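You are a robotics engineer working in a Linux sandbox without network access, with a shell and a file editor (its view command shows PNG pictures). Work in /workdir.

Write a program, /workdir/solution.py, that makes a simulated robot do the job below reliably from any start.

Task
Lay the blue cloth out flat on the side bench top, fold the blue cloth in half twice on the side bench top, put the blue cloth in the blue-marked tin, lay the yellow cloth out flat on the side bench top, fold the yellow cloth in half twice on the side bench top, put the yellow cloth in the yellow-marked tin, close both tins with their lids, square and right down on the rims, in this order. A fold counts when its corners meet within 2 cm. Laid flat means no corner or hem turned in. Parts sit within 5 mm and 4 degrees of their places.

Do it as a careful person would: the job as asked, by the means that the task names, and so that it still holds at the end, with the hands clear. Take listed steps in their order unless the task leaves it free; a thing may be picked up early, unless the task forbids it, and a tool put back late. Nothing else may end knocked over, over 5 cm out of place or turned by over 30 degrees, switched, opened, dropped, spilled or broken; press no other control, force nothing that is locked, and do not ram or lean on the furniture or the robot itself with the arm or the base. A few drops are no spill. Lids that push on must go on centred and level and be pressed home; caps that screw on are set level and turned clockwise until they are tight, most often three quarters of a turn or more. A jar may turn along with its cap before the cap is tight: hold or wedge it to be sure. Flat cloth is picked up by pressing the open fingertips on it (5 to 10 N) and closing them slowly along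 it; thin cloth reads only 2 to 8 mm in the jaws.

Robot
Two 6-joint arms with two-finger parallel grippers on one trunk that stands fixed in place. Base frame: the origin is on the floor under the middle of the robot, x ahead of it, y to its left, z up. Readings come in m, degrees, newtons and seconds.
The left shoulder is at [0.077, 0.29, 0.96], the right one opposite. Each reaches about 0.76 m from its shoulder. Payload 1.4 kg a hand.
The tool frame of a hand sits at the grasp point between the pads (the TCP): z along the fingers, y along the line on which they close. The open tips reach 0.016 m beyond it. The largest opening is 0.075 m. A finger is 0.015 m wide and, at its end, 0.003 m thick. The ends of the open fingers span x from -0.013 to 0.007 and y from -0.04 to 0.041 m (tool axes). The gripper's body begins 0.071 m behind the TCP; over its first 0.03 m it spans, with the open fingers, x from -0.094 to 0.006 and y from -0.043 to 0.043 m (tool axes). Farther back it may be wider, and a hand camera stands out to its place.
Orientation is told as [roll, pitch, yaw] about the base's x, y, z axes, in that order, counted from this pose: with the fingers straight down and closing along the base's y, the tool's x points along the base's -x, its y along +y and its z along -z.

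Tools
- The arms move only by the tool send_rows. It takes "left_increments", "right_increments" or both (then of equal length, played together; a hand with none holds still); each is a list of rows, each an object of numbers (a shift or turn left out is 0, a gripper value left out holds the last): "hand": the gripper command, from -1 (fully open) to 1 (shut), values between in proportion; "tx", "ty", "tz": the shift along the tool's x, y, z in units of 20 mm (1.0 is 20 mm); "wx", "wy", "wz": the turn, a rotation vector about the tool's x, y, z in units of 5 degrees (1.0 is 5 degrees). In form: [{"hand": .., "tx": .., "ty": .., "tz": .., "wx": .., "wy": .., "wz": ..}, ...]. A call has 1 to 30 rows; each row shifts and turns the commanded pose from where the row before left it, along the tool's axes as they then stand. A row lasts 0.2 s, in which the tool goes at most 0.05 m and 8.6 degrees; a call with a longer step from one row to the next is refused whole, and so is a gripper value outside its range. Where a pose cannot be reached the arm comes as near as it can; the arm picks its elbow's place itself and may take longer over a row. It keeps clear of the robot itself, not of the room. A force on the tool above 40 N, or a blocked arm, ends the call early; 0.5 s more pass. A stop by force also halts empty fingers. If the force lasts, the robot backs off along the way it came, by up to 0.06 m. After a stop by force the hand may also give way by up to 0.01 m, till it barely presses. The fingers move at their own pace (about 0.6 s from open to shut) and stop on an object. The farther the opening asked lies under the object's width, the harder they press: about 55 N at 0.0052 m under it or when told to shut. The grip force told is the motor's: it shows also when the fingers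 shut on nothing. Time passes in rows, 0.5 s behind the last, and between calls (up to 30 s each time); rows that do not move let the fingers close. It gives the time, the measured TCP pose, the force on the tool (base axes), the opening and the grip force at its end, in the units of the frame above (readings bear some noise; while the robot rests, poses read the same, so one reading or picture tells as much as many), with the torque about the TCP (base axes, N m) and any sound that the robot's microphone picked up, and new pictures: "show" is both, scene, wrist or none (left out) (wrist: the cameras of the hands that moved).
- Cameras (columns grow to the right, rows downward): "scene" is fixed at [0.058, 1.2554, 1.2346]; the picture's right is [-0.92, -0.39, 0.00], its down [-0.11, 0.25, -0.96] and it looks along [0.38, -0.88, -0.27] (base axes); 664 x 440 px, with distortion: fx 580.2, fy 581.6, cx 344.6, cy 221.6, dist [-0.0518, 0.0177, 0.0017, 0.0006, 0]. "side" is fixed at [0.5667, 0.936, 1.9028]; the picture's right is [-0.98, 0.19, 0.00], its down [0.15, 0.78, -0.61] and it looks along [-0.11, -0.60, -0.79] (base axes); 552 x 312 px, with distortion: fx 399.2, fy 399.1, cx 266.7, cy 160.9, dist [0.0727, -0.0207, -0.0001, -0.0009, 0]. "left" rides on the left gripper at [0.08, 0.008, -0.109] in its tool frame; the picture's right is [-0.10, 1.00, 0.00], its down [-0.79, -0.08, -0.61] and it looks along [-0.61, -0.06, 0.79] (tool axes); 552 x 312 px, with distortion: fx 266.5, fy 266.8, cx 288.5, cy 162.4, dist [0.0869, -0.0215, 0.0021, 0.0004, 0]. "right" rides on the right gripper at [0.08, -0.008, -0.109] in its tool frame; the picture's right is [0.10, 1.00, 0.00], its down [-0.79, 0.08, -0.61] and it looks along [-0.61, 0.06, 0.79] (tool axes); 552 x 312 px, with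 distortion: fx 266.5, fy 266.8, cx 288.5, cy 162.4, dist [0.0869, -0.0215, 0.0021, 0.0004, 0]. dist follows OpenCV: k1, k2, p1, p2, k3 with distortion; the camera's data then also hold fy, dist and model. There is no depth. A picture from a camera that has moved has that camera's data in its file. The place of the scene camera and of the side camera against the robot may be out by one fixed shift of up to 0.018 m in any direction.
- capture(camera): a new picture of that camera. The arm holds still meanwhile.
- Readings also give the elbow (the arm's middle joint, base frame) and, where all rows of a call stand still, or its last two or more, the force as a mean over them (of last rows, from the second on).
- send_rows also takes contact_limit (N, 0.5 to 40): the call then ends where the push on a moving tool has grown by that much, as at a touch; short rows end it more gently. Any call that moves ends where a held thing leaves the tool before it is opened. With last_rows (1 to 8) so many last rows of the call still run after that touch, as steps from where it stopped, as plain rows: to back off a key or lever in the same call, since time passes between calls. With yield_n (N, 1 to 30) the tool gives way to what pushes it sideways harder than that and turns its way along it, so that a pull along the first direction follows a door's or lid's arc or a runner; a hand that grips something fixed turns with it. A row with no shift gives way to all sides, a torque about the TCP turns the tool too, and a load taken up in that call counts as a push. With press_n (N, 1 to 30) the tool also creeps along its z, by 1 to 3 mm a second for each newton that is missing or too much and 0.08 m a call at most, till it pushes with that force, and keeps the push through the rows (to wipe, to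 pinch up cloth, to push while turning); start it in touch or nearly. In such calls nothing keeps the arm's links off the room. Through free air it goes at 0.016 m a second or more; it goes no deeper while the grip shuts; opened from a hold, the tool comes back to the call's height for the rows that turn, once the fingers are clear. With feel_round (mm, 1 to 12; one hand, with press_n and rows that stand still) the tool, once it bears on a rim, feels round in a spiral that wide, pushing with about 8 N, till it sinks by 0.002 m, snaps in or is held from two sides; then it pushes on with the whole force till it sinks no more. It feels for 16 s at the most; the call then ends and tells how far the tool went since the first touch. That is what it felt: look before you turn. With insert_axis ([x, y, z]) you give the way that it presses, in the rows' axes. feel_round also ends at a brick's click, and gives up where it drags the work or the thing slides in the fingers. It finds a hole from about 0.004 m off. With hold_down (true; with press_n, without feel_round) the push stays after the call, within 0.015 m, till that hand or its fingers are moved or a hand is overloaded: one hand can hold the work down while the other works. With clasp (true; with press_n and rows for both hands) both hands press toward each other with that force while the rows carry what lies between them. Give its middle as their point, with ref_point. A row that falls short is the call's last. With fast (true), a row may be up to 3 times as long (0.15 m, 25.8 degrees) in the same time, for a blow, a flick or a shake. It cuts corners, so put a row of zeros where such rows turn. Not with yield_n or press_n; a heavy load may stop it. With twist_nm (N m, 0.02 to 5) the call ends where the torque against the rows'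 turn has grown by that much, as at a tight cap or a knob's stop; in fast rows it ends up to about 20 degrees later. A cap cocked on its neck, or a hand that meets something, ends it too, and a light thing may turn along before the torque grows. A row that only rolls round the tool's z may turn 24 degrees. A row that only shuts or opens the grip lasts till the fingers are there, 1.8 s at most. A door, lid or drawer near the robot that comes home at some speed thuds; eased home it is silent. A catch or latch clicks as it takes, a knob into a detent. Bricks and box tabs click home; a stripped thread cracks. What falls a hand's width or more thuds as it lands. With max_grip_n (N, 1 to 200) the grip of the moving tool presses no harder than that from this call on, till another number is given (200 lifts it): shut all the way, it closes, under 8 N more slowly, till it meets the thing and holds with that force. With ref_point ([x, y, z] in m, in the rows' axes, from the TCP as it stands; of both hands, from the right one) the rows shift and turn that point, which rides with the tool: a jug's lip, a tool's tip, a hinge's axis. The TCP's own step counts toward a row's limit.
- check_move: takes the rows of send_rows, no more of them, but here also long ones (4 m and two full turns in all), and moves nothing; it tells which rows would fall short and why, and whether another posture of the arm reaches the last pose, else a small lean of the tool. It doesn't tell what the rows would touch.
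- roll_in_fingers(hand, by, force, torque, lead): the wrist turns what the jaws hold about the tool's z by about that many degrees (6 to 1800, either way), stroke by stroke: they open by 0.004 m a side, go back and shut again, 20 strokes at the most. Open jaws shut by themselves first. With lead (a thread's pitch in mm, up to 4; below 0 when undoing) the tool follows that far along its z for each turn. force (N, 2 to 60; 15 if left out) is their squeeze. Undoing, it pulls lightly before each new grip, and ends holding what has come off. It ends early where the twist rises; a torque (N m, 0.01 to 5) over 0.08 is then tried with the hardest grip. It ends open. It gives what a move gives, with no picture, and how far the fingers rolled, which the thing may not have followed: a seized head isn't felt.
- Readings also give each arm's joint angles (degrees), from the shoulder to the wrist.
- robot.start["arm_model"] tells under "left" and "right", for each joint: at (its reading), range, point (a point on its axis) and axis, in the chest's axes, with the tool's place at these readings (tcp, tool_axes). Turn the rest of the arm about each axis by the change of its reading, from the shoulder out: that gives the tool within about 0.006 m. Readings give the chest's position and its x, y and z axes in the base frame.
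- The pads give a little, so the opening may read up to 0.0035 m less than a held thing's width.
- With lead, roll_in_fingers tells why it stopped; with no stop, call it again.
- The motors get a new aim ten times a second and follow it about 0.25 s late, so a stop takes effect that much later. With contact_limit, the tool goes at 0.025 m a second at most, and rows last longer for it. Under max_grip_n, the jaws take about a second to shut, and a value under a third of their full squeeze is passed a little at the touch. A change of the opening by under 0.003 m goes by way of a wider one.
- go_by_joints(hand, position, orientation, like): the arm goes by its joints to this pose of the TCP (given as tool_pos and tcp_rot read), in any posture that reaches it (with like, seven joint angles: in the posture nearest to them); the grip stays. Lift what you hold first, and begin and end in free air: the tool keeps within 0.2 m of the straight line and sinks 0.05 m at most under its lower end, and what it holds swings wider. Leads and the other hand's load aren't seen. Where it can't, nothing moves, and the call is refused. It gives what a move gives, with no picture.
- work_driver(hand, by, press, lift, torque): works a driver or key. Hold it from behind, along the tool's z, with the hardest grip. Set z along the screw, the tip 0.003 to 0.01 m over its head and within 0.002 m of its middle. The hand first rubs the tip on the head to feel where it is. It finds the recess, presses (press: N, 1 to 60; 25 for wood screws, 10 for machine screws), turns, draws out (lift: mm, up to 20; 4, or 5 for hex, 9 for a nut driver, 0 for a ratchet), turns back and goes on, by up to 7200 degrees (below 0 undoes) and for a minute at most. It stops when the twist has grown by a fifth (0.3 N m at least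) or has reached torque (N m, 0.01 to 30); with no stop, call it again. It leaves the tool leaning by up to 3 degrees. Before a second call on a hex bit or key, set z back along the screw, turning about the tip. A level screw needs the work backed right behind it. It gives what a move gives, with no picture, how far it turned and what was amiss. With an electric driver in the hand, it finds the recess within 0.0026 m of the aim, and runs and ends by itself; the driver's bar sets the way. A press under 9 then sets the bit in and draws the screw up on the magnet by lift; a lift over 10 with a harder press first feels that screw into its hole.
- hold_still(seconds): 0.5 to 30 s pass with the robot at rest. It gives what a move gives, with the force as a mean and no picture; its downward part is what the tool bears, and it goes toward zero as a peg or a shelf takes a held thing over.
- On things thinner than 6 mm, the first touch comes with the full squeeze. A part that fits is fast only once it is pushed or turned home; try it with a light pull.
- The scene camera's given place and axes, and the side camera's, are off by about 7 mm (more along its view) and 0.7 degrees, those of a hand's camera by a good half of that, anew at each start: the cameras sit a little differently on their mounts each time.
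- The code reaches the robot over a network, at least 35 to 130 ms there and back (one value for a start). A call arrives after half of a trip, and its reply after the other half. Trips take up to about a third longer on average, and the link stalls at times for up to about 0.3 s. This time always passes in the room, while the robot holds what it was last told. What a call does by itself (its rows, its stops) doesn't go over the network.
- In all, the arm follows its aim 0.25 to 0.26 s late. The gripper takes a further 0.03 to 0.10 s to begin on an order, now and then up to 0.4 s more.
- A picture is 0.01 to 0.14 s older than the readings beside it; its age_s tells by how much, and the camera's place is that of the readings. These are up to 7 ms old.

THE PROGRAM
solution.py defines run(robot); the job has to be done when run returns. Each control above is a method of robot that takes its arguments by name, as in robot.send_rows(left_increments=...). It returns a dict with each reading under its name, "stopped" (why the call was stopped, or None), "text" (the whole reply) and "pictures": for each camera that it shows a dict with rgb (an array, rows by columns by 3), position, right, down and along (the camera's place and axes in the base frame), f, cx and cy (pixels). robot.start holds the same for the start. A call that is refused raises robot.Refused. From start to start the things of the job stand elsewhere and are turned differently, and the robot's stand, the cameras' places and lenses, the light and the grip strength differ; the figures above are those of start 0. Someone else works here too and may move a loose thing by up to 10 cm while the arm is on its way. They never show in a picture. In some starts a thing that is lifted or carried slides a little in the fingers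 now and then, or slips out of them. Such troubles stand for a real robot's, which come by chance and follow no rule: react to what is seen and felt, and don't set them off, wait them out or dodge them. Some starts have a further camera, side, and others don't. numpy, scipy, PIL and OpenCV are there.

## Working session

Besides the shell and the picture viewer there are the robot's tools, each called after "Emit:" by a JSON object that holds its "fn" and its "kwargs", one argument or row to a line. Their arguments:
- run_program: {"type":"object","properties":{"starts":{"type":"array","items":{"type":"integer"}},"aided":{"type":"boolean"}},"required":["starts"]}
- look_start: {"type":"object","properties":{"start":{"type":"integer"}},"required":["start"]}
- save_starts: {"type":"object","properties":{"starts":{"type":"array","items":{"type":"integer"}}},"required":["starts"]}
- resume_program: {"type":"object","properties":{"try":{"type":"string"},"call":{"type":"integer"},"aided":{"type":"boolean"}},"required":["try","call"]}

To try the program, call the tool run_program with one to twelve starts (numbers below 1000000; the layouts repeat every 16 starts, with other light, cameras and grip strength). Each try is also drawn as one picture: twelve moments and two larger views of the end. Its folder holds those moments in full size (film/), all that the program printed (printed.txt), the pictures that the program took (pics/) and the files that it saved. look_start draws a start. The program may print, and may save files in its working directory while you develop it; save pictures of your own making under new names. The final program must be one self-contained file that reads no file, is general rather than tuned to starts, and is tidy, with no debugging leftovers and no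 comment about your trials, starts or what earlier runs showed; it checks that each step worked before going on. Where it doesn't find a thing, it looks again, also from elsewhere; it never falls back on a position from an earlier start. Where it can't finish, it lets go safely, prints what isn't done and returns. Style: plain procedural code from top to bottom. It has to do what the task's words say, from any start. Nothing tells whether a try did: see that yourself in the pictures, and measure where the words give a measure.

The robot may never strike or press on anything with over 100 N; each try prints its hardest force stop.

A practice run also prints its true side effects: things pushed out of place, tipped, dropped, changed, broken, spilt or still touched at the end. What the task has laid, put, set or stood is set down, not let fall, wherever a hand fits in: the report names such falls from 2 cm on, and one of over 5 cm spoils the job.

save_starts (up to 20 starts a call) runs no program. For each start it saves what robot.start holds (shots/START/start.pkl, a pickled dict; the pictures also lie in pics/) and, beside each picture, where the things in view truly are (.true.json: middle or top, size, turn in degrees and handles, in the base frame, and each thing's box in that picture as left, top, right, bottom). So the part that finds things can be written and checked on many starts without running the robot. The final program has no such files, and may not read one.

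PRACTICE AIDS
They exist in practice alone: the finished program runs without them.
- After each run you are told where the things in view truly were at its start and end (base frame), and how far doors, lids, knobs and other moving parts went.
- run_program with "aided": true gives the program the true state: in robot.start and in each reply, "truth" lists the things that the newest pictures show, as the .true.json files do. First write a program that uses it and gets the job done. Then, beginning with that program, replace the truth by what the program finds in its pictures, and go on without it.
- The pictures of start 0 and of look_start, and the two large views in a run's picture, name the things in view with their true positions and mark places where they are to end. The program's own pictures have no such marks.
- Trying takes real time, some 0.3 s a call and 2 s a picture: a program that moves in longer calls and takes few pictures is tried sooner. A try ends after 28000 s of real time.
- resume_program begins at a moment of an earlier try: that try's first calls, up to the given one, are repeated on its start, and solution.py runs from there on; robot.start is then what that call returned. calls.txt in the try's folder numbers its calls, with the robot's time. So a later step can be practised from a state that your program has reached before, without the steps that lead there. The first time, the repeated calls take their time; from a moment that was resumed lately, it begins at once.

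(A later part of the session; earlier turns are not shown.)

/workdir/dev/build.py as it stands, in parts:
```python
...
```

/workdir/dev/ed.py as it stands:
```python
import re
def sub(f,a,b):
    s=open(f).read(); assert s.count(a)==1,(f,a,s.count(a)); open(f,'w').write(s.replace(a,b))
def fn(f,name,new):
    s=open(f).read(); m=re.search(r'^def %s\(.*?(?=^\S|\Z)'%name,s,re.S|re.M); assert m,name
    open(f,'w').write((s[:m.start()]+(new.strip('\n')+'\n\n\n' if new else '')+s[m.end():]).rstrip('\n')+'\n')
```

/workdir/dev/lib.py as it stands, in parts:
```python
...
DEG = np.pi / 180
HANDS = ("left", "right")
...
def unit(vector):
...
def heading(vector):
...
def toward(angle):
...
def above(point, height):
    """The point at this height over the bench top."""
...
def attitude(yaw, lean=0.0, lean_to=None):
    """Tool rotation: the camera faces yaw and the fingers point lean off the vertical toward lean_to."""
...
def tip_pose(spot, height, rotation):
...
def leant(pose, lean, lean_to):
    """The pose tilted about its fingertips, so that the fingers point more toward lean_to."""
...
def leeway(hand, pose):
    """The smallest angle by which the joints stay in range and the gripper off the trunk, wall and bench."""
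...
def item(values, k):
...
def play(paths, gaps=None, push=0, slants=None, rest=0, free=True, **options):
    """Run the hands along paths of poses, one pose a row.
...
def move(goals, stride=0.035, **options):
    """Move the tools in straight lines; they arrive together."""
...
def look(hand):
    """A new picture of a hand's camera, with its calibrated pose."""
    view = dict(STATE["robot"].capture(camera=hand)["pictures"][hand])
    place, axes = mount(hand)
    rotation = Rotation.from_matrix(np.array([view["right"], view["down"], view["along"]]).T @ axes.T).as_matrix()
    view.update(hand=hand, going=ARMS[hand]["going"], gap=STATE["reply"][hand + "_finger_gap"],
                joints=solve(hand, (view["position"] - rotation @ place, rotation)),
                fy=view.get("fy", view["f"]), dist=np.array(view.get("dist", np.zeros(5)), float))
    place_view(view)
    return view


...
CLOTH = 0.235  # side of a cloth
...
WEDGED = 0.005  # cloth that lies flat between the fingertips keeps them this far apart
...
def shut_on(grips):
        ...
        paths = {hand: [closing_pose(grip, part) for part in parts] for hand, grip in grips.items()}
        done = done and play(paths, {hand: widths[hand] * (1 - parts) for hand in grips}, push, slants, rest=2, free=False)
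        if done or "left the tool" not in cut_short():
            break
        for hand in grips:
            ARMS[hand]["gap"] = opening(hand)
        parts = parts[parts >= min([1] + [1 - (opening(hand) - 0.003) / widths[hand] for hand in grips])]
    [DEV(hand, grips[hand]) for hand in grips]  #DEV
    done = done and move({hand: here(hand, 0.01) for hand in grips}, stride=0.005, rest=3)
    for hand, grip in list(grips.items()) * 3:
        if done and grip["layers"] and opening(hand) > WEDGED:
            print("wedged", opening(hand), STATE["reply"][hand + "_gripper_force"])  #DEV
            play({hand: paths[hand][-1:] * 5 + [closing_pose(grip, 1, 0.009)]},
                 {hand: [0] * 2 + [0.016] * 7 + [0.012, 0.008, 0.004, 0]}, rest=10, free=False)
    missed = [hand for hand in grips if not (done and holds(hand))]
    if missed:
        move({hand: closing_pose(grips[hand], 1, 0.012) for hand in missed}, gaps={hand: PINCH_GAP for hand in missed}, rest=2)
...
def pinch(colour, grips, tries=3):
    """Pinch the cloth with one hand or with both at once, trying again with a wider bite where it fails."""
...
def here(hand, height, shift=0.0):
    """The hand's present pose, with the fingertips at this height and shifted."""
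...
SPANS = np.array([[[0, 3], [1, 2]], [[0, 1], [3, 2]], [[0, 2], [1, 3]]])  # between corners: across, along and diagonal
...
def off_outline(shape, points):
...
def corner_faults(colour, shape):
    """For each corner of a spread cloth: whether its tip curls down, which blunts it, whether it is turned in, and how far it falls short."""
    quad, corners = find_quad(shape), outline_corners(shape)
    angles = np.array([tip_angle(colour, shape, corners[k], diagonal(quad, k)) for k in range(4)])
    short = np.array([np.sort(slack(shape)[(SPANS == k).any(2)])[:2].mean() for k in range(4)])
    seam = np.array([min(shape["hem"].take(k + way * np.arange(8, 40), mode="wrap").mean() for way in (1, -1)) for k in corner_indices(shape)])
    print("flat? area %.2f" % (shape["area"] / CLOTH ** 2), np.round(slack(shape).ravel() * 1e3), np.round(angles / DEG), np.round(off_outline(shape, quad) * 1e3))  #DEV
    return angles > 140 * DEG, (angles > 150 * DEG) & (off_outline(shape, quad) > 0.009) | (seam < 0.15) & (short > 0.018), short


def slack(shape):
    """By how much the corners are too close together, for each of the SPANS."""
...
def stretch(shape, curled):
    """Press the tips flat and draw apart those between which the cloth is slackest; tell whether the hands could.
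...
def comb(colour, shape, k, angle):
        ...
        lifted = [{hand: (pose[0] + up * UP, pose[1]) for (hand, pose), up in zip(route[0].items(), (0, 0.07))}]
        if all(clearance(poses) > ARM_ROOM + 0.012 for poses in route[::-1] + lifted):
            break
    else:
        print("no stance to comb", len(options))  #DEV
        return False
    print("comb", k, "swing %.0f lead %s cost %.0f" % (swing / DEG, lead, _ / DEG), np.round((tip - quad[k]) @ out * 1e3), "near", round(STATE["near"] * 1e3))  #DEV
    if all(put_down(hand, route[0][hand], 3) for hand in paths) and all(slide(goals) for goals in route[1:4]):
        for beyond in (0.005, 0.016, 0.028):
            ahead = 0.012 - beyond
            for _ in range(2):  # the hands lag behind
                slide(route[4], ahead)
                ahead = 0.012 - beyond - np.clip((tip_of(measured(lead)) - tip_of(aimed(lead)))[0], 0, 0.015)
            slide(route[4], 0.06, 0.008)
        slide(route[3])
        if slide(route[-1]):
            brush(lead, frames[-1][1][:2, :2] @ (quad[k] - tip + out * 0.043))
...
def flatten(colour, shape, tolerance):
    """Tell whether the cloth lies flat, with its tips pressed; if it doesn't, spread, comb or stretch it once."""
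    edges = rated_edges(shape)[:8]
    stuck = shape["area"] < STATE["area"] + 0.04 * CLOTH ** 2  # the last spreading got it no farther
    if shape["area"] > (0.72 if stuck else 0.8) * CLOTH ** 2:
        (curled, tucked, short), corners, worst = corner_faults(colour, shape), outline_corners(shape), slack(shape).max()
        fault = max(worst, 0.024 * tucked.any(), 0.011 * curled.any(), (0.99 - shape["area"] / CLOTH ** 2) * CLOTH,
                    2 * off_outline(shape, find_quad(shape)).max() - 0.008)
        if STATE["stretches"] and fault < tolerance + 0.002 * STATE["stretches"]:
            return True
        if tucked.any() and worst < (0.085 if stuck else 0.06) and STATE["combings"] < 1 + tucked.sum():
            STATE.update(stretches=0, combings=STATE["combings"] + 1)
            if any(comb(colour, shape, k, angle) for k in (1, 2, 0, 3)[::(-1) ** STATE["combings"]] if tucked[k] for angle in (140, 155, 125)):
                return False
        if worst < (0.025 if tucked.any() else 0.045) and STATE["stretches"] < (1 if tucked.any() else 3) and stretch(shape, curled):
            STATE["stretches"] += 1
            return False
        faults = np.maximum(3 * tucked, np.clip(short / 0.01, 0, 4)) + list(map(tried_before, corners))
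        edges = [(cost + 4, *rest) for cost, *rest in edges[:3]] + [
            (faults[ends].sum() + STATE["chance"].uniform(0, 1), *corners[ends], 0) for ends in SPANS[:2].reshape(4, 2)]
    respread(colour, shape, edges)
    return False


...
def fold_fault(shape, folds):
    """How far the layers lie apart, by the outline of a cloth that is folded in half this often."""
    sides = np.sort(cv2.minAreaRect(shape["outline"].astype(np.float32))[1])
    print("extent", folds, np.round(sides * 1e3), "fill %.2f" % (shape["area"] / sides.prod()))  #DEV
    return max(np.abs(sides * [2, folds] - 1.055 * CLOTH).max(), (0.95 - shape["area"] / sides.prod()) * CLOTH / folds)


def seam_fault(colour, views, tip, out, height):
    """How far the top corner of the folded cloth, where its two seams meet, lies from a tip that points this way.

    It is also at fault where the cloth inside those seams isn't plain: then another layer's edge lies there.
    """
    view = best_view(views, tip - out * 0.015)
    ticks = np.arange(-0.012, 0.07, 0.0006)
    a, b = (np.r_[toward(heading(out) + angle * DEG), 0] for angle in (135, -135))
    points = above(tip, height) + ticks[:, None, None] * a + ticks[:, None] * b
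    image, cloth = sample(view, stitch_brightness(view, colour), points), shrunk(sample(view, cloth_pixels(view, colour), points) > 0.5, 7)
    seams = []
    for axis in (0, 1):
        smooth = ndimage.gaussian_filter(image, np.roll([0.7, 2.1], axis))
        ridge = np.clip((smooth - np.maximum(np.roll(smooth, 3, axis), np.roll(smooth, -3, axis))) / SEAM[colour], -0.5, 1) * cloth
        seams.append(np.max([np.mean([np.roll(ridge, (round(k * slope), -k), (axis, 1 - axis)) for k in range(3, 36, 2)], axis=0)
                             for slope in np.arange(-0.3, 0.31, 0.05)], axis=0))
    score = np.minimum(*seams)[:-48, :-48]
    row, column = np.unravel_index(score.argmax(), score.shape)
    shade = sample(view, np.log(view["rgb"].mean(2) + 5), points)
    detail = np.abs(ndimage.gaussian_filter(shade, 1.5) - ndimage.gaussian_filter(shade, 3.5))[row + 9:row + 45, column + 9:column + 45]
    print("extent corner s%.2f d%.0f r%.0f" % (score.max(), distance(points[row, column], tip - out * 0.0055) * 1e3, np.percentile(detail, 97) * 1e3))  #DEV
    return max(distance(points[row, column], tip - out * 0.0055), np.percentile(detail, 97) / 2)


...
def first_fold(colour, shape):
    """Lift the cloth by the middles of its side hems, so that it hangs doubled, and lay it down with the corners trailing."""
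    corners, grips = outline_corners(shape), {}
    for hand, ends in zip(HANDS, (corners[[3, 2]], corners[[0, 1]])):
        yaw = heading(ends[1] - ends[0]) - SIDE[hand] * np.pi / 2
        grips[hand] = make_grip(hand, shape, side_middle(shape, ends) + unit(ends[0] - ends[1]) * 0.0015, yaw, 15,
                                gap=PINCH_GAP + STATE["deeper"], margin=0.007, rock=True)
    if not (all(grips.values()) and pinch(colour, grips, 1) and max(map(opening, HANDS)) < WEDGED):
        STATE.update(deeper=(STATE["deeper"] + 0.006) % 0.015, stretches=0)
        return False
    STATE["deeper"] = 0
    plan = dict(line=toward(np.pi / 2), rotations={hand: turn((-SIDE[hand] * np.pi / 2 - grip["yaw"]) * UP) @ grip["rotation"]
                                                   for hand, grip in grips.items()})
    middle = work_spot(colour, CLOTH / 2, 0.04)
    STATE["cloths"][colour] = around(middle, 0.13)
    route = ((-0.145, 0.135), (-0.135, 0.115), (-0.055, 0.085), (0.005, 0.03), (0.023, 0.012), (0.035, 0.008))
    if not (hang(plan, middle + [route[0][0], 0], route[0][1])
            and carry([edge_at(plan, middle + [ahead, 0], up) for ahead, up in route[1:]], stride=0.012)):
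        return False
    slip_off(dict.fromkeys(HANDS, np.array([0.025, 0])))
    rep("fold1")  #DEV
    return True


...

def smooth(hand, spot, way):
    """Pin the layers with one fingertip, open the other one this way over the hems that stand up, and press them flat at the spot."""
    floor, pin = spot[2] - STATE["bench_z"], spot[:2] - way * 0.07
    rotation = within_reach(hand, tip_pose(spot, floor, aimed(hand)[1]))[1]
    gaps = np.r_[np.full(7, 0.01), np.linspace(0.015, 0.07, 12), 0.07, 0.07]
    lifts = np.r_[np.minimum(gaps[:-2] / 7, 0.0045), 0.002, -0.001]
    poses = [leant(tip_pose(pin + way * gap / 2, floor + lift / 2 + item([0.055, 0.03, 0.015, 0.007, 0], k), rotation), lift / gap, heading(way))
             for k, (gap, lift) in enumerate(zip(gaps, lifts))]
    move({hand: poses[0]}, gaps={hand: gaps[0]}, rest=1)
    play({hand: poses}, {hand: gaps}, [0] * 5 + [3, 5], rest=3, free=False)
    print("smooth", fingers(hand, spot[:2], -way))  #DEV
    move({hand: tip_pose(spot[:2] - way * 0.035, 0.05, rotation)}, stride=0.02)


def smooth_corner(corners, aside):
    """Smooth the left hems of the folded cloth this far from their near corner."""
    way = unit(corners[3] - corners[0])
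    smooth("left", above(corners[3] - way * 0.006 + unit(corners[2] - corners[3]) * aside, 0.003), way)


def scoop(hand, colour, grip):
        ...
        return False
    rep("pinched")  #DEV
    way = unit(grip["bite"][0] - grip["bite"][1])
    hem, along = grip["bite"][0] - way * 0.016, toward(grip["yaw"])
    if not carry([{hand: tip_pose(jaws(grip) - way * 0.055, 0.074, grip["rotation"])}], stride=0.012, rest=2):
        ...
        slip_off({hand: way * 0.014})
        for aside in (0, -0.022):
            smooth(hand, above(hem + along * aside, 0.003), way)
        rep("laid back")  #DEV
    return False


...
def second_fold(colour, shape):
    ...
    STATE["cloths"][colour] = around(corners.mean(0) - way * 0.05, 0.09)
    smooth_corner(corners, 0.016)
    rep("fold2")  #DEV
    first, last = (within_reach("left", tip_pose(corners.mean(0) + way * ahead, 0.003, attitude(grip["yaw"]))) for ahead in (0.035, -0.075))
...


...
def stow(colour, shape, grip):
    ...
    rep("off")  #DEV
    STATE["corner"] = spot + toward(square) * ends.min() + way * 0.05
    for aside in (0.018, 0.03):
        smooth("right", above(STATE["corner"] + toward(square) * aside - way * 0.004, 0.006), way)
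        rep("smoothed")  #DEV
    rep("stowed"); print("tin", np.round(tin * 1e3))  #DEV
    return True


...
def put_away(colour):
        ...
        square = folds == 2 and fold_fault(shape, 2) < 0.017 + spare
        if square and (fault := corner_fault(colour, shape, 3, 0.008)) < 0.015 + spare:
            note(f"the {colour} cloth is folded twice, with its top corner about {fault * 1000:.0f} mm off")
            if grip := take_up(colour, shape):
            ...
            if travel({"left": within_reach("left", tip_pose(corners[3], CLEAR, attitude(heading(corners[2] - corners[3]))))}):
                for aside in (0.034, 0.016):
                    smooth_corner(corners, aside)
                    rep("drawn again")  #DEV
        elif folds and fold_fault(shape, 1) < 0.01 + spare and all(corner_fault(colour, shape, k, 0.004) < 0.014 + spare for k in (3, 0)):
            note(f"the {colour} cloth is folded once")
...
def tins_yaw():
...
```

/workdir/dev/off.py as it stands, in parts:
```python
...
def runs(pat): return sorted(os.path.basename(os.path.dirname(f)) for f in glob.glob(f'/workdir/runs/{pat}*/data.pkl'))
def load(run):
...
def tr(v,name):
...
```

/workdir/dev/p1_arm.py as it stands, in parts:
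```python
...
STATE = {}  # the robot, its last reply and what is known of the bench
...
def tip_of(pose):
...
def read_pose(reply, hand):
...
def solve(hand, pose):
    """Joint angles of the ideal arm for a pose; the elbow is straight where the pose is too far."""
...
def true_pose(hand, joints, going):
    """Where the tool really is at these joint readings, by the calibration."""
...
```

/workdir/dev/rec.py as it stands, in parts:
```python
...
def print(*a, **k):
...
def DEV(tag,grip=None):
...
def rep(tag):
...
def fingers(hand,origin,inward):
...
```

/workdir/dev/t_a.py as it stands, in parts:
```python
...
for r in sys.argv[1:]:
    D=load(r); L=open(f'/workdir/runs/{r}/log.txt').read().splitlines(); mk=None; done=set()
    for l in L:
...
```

```bash
cd /workdir/dev; cat > t_c.py <<'E'
from off import *
import re
I=lambda v:str(np.round(v).astype(int).tolist()).replace(' ','')
for r in runs('088')+runs('087'):
    L=open(f'/workdir/runs/{r}/log.txt').read().splitlines(); D=None
    for i,l in enumerate(L):
        if '] smooth gap' in l:
            D=D or load(r); n=int(l[1:].split()[0]); o=D['calls'][n-1]['out']; nx=[x for x in L[i+1:i+3] if ' all ' in x]; pv=[x for x in L[i-3:i] if ' all ' in x]
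            if not(nx and pv): continue
            h='right' if re.search('smoothed|stowed|laid',nx[0]) else 'left'; p=true_pose(h,solve(h,read_pose(o,h)),np.zeros(6)); f=(tip_of(p)+p[1][:,1]*o[h+'_finger_gap']/2-[0,0,STATE['bench_z']])*1e3
            C=[np.array(eval(x.split('] ')[2].split(' top')[0]))+np.r_[eval(re.search(r'at (\[.*?\])',x)[1]),0] for x in (pv[-1],nx[0])]
            k=np.argsort(C[0][:,2]+C[1][:,2]); b=C[1][k[:2]].mean(0)
            print(r[9:],h[0],'finger',I(f-b),'pin z',l.split('inner ')[1].split(',')[1].split()[0],'F',l.split(' F ')[1].split()[0],'| upper two before',I(C[0][k[2:]]-C[0][k[:2]].mean(0)),'after',I(C[1][k[2:]]-b),'base moved',I((b-C[0][k[:2]].mean(0))[:2]))
E
python3 t_c.py | sort -k2,2 -s
```

```text
Traceback (most recent call last):
  File "/workdir/dev/t_c.py", line 11, in <module>
    C=[np.array(eval(x.split('] ')[2].split(' top')[0]))+np.r_[eval(re.search(r'at (\[.*?\])',x)[1]),0] for x in (pv[-1],nx[0])]
                ~~~~^^^^^^^^^^^^^^^^^^^^^^^^^^^^^^^^^^^
  File "<string>", line 1
    [[3,3,5],[-6,9,1],[-4,6,1],[8,-18,21]
    ^
SyntaxError: '[' was never closed
```

```bash
cd /workdir/dev; sed -i "s/eval(x.split('] ')\[2\].split(' top')\[0\])/eval(re.search(r'\\\\[\\\\[.*\\\\]\\\\]',x)[0])/" t_c.py; python3 t_c.py | sort -k2,2 -s
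```

```text
48 l finger [17,-4,2] pin z 4.3 F 2,4 | upper two before [[8,-4,4],[13,-26,20]] after [[4,-2,2],[8,-12,15]] base moved [-4,-7]
50 l finger [15,-8,0] pin z 3.8 F 3,5 | upper two before [[8,-4,4],[3,-10,16]] after [[6,-2,2],[3,-6,6]] base moved [-3,-4]
50 l finger [19,1,1] pin z 3.0 F 2,3 | upper two before [[4,-14,16],[2,-14,17]] after [[2,-12,13],[0,-6,15]] base moved [-2,-7]
51 l finger [17,-6,1] pin z 3.4 F 2,4 | upper two before [[-12,-23,7],[-12,-8,13]] after [[-10,-26,8],[-16,-2,8]] base moved [-6,-6]
51 l finger [10,4,1] pin z 2.8 F 2,3 | upper two before [[-16,-2,8],[-10,-32,8]] after [[-16,-2,8],[-8,-31,9]] base moved [-4,-6]
51 l finger [22,-5,2] pin z 3.8 F 2,4 | upper two before [[7,-6,14],[8,-10,19]] after [[5,0,8],[7,-2,10]] base moved [-3,-4]
55 l finger [13,-9,-2] pin z 0.8 F 2,1 | upper two before [[-4,-7,12],[2,-21,15]] after [[-4,-1,8],[2,-11,10]] base moved [-1,-2]
58 l finger [16,-8,4] pin z 6.0 F 2,4 | upper two before [[4,2,11],[14,-28,16]] after [[4,2,6],[6,-16,14]] base moved [-4,-5]
58 l finger [20,2,2] pin z 4.9 F 2,4 | upper two before [[3,2,8],[4,-18,14]] after [[3,2,8],[5,-16,14]] base moved [-2,-8]
60 l finger [17,-1,0] pin z 1.8 F 2,3 | upper two before [[0,-12,18],[1,-18,20]] after [[0,0,10],[0,-6,13]] base moved [-4,-8]
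61 l finger [19,-1,0] pin z 3.3 F 4,3 | upper two before [[15,2,5],[9,-19,18]] after [[13,3,3],[7,-11,13]] base moved [-4,-7]
61 l finger [22,4,0] pin z 3.5 F 3,4 | upper two before [[12,4,3],[5,-9,11]] after [[10,4,2],[6,-9,12]] base moved [-4,-5]
62 l finger [14,-6,1] pin z 3.2 F 1,4 | upper two before [[-4,-14,16],[2,-24,18]] after [[-2,-8,12],[4,-11,14]] base moved [-4,-8]
63 l finger [19,-6,1] pin z 2.8 F 2,4 | upper two before [[0,-2,6],[6,-18,18]] after [[0,0,2],[6,-6,12]] base moved [-4,-4]
3 l finger [15,-1,1] pin z 2.9 F 2,2 | upper two before [[6,12,6],[12,-6,11]] after [[5,13,4],[4,-4,4]] base moved [0,-4]
48 r finger [16,3,0] pin z 7.7 F 2,9 | upper two before [[-3,-3,23],[-1,-20,32]] after [[2,0,3],[4,-8,18]] base moved [0,-7]
48 r finger [21,5,1] pin z 7.6 F 1,8 | upper two before [[2,0,3],[4,-8,18]] after [[4,0,3],[6,-8,17]] base moved [5,-2]
50 r finger [13,-4,0] pin z 7.9 F 3,13 | upper two before [[6,-1,2],[-1,-4,12]] after [[6,1,2],[2,-2,6]] base moved [-4,1]
50 r finger [22,-2,0] pin z 7.6 F 3,11 | upper two before [[6,1,2],[2,-2,6]] after [[6,2,2],[2,-2,5]] base moved [0,-3]
51 r finger [5,-20,4] pin z 9.3 F 2,8 | upper two before [[-10,3,12],[-10,2,14]] after [[-6,2,4],[-4,0,6]] base moved [-3,2]
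51 r finger [18,-19,4] pin z 8.8 F 2,9 | upper two before [[-6,2,4],[-4,0,6]] after [[-4,0,5],[-4,-2,6]] base moved [-1,-6]
55 r finger [13,-1,1] pin z 9.8 F 3,13 | upper two before [[-9,-8,20],[-3,-14,22]] after [[-8,-6,8],[-2,-8,11]] base moved [0,2]
55 r finger [27,1,1] pin z 8.9 F 2,13 | upper two before [[-8,-6,8],[-2,-8,11]] after [[-3,-4,6],[3,-7,8]] base moved [-2,0]
60 r finger [17,-7,1] pin z 8.5 F 3,12 | upper two before [[-4,-6,15],[4,2,15]] after [[-1,-4,8],[4,2,8]] base moved [-2,6]
60 r finger [24,-7,2] pin z 7.8 F 3,14 | upper two before [[-1,-4,8],[4,2,8]] after [[0,-6,7],[5,2,8]] base moved [4,-1]
61 r finger [18,-13,0] pin z 6.9 F 2,11 | upper two before [[2,-1,18],[-4,-7,18]] after [[6,2,4],[0,-4,9]] base moved [-9,-2]
61 r finger [30,-8,0] pin z 6.6 F 1,8 | upper two before [[6,2,4],[0,-4,9]] after [[6,4,5],[0,-3,8]] base moved [-2,-2]
62 r finger [50,11,1] pin z 3.6 F 4,4 | upper two before [[-4,-26,8],[-8,-22,14]] after [[6,-8,16],[2,-4,12]] base moved [-4,64]
62 r finger [30,14,5] pin z 4.4 F 3,7 | upper two before [[-4,-26,8],[-8,-22,14]] after [[6,-8,16],[2,-4,12]] base moved [-4,64]
62 r finger [-5,-42,0] pin z 26.4 F 2,13 | upper two before [[0,-4,14],[0,-6,13]] after [[0,2,35],[2,0,37]] base moved [4,20]
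62 r finger [-9,-46,-40] pin z 25.4 F 2,16 | upper two before [[0,2,35],[2,0,37]] after [[1,-10,26],[0,-11,26]] base moved [16,4]
63 r finger [11,-21,1] pin z 10.5 F 1,12 | upper two before [[-4,2,4],[0,-2,14]] after [[-5,2,0],[-2,0,11]] base moved [0,18]
63 r finger [27,-23,0] pin z 8.7 F 3,12 | upper two before [[-5,2,0],[-2,0,11]] after [[-6,1,2],[0,-1,12]] base moved [-4,2]
3 r finger [8,3,3] pin z 9.4 F 2,10 | upper two before [[-2,-6,8],[3,12,12]] after [[0,-1,6],[1,16,2]] base moved [16,-2]
```

```bash
cd /workdir/dev; python3 - <<'E'
from ed import *
f='p5_flat.py'
sub(f,'(0.005, 0.016, 0.028)','(0.001, 0.008, 0.016, 0.024)')
sub(f,'''    short = np.array([np.sort(slack(shape)[(SPANS == k).any(2)])[:2].mean() for k in range(4)])
''','''    short = np.sort([slack(shape)[(SPANS == k).any(2)] for k in range(4)])
''')
sub(f,'''    return angles > 140 * DEG, (angles > 150 * DEG) & (off_outline(shape, quad) > 0.009) | (seam < 0.15) & (short > 0.018), short''',
'''    tucked = (angles > 150 * DEG) & (off_outline(shape, quad) > 0.009) | (seam < 0.15) & (short[:, 2] > 0.02) & (short[:, 1] > 0.009)
    return angles > 140 * DEG, tucked, short[:, :2].mean(1)''')
sub(f,'(0.72 if stuck else 0.8)','(0.7 if stuck else 0.8)')
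sub(f,'(0.085 if stuck else 0.06)','(0.11 if stuck else 0.07)')
sub(f,'tolerance + 0.002 * STATE','tolerance + 0.0015 * STATE')
sub(f,'''        if worst < (0.025 if tucked.any() else 0.045) and STATE["stretches"] < (1 if tucked.any() else 3) and stretch(shape, curled):''',
'''        if worst < item([0.025, -1] if tucked.any() else [0.045, 0.026, 0.016, -1], STATE["stretches"]) and stretch(shape, curled):''')
f='p4_hold.py'
sub(f,'''    done = done and move({hand: here(hand, 0.01)''','''    STATE["wedged"] = max(map(opening, grips)) > WEDGED
    done = done and move({hand: here(hand, 0.01)''')
f='p6_fold.py'
sub(f,'pinch(colour, grips, 1) and max(map(opening, HANDS)) < WEDGED):','pinch(colour, grips, 1)) or STATE["wedged"]:  # a wedged tuft folds off the middle')
sub(f,'(0.95 - shape["area"] / sides.prod()) * CLOTH / folds)','(0.995 - shape["area"] / sides.prod()) * CLOTH)')
sub(f,'< 0.015 + spare:\n            note','< 0.012 + spare:\n            note')
fn(f,'smooth','''def smooth(hand, spot, way):
    """Pin the layers with one fingertip and open the other one this way over the hems that stand up; it presses thrice, last at the spot."""
    floor, pin = spot[2] - STATE["bench_z"], spot[:2] - way * 0.07
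    rotation = max((attitude(heading(way) - np.pi / 2, lean * DEG) for lean in sorted(range(-27, 43, 3), key=abs)),
                   key=lambda each: min([DEG] + [leeway(hand, tip_pose(pin + way * out, up, each)) for out in (0, 0.035) for up in (0, 0.06)]))
    gaps = np.r_[np.full(7, 0.01), np.linspace(0.015, 0.05, 8), np.repeat([0.054, 0.062, 0.07], 8)]
    lifts = np.r_[np.minimum(gaps[:15] / 7, 0.0045), np.tile([0.0045, 0.0045, 0.001, -0.002, -0.003, -0.003, -0.002, 0.002], 3)]
    poses = [leant(tip_pose(pin + way * gap / 2, floor + lift / 2 + item([0.055, 0.03, 0.015, 0.007, 0], k), rotation), lift / gap, heading(way))
             for k, (gap, lift) in enumerate(zip(gaps, lifts))]
    if move({hand: poses[0]}, gaps={hand: gaps[0]}, rest=1):
        play({hand: poses[:-1]}, {hand: gaps}, [0] * 5 + [3, 6], rest=1, free=False)
    print("smooth", fingers(hand, spot[:2], -way))  #DEV
    move({hand: tip_pose(spot[:2] - way * 0.035, 0.055, rotation)}, stride=0.02)
''')
sub(f,'''def smooth_corner(corners, aside):
    """Smooth the left hems of the folded cloth this far from their near corner."""
    way = unit(corners[3] - corners[0])
    smooth("left", above(corners[3] - way * 0.006 + unit(corners[2] - corners[3]) * aside, 0.003), way)
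''','''def smooth_corner(hand, corner, way):
    """Smooth the hems that face this way, first where they were held and then at their corner."""
    for aside, inward in ((0.026, 0.006), (0.008, 0.011)):
        smooth(hand, corner + np.r_[toward(heading(way) - np.pi / 2) * aside - way * inward, 0], way)
        rep("smoothed")  #DEV
''')
sub(f,'''        for aside in (0, -0.022):
            smooth(hand, above(hem + along * aside, 0.003), way)
''','''        smooth_corner(hand, above(hem - along * 0.032, 0.003), way)
''')
sub(f,'grip["bite"][0] - way * 0.016','grip["bite"][0] - way * 0.012')
sub(f,'    smooth_corner(corners, 0.016)\n','    smooth_corner("left", above(corners[3], 0.003), way)\n')
sub(f,'''                for aside in (0.034, 0.016):
                    smooth_corner(corners, aside)
                    rep("drawn again")  #DEV
''','''                smooth_corner("left", above(corners[3], 0.003), unit(corners[3] - corners[0]))
''')
sub(f,'''    STATE["corner"] = spot + toward(square) * ends.min() + way * 0.05
    for aside in (0.018, 0.03):
        smooth("right", above(STATE["corner"] + toward(square) * aside - way * 0.004, 0.006), way)
        rep("smoothed")  #DEV
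''','''    smooth_corner("right", above(spot + toward(square) * (ends.min() + 0.007) + way * 0.053, 0.006), way)
''')
E
python3 build.py lib; cat > t_c.py <<'E'
from off import *
import lib,io,contextlib
for r in sum([runs(p) for p in ('080','082','085','088')],[]):
    if 'in tin?' not in open(f'/workdir/runs/{r}/log.txt').read(): continue
    D=load(r); V=D['views']
    for i,v in enumerate(V):
        if 'lies_in_tin' in v['tag'] and 'lies_in_tin' not in V[i-1]['tag']:
            W=[w for w in V[i:i+4] if 'lies_in_tin' in w['tag']]; col=v['colour']; c=np.array([tr(w,col+' cloth') for w in V[i:i+5] if tr(w,col+' cloth')][0]['own_corners'])
            out=toward(tins_yaw()+135*DEG); print(r[1:3],r[9:],len(W),'true %.0f'%(np.linalg.norm(c[:,None]-c,axis=2).max()*1e3),end=' ')
            seam_fault(col,W,STATE['tins'][col]+out*.085,out,.012)
E
python3 t_c.py | sed 's/extent corner//' | paste - - -
```

```text
80 14 3 true 16  s1.00 d10 r14	80 15 3 true 23  s0.45 d29 r35	82 1 3 true 28  s0.99 d10 r14
82 1 3 true 12  s0.92 d15 r17	82 10 3 true 17  s1.00 d10 r12	82 10 3 true 24  s0.56 d22 r156
82 12 3 true 20  s1.00 d20 r19	82 23 3 true 32  s0.96 d10 r16	82 25 3 true 39  s0.97 d8 r97
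82 3 3 true 30  s0.80 d16 r22	82 3 3 true 23  s0.13 d22 r52	82 31 3 true 10  s1.00 d21 r20
82 5 3 true 19  s1.00 d16 r27	82 5 3 true 20  s0.75 d22 r57	82 8 3 true 28  s0.95 d24 r41
82 8 3 true 30  s0.76 d12 r192	85 36 3 true 26  s0.96 d17 r17	85 40 3 true 15  s0.96 d17 r17
85 41 3 true 26  s1.00 d37 r11	85 41 3 true 23  s0.97 d26 r15	85 46 3 true 31  s0.79 d28 r38
85 47 3 true 92  s1.00 d20 r17	88 48 4 true 21  s0.97 d39 r14	88 50 4 true 8  s0.99 d20 r20
88 51 4 true 8  s1.00 d21 r16	88 55 4 true 12  s1.00 d23 r19	88 60 4 true 10  s1.00 d18 r14
88 61 4 true 9  s1.00 d10 r14	88 62 4 true 31  s0.18 d15 r34	88 63 4 true 13  s1.00 d11 r19
```

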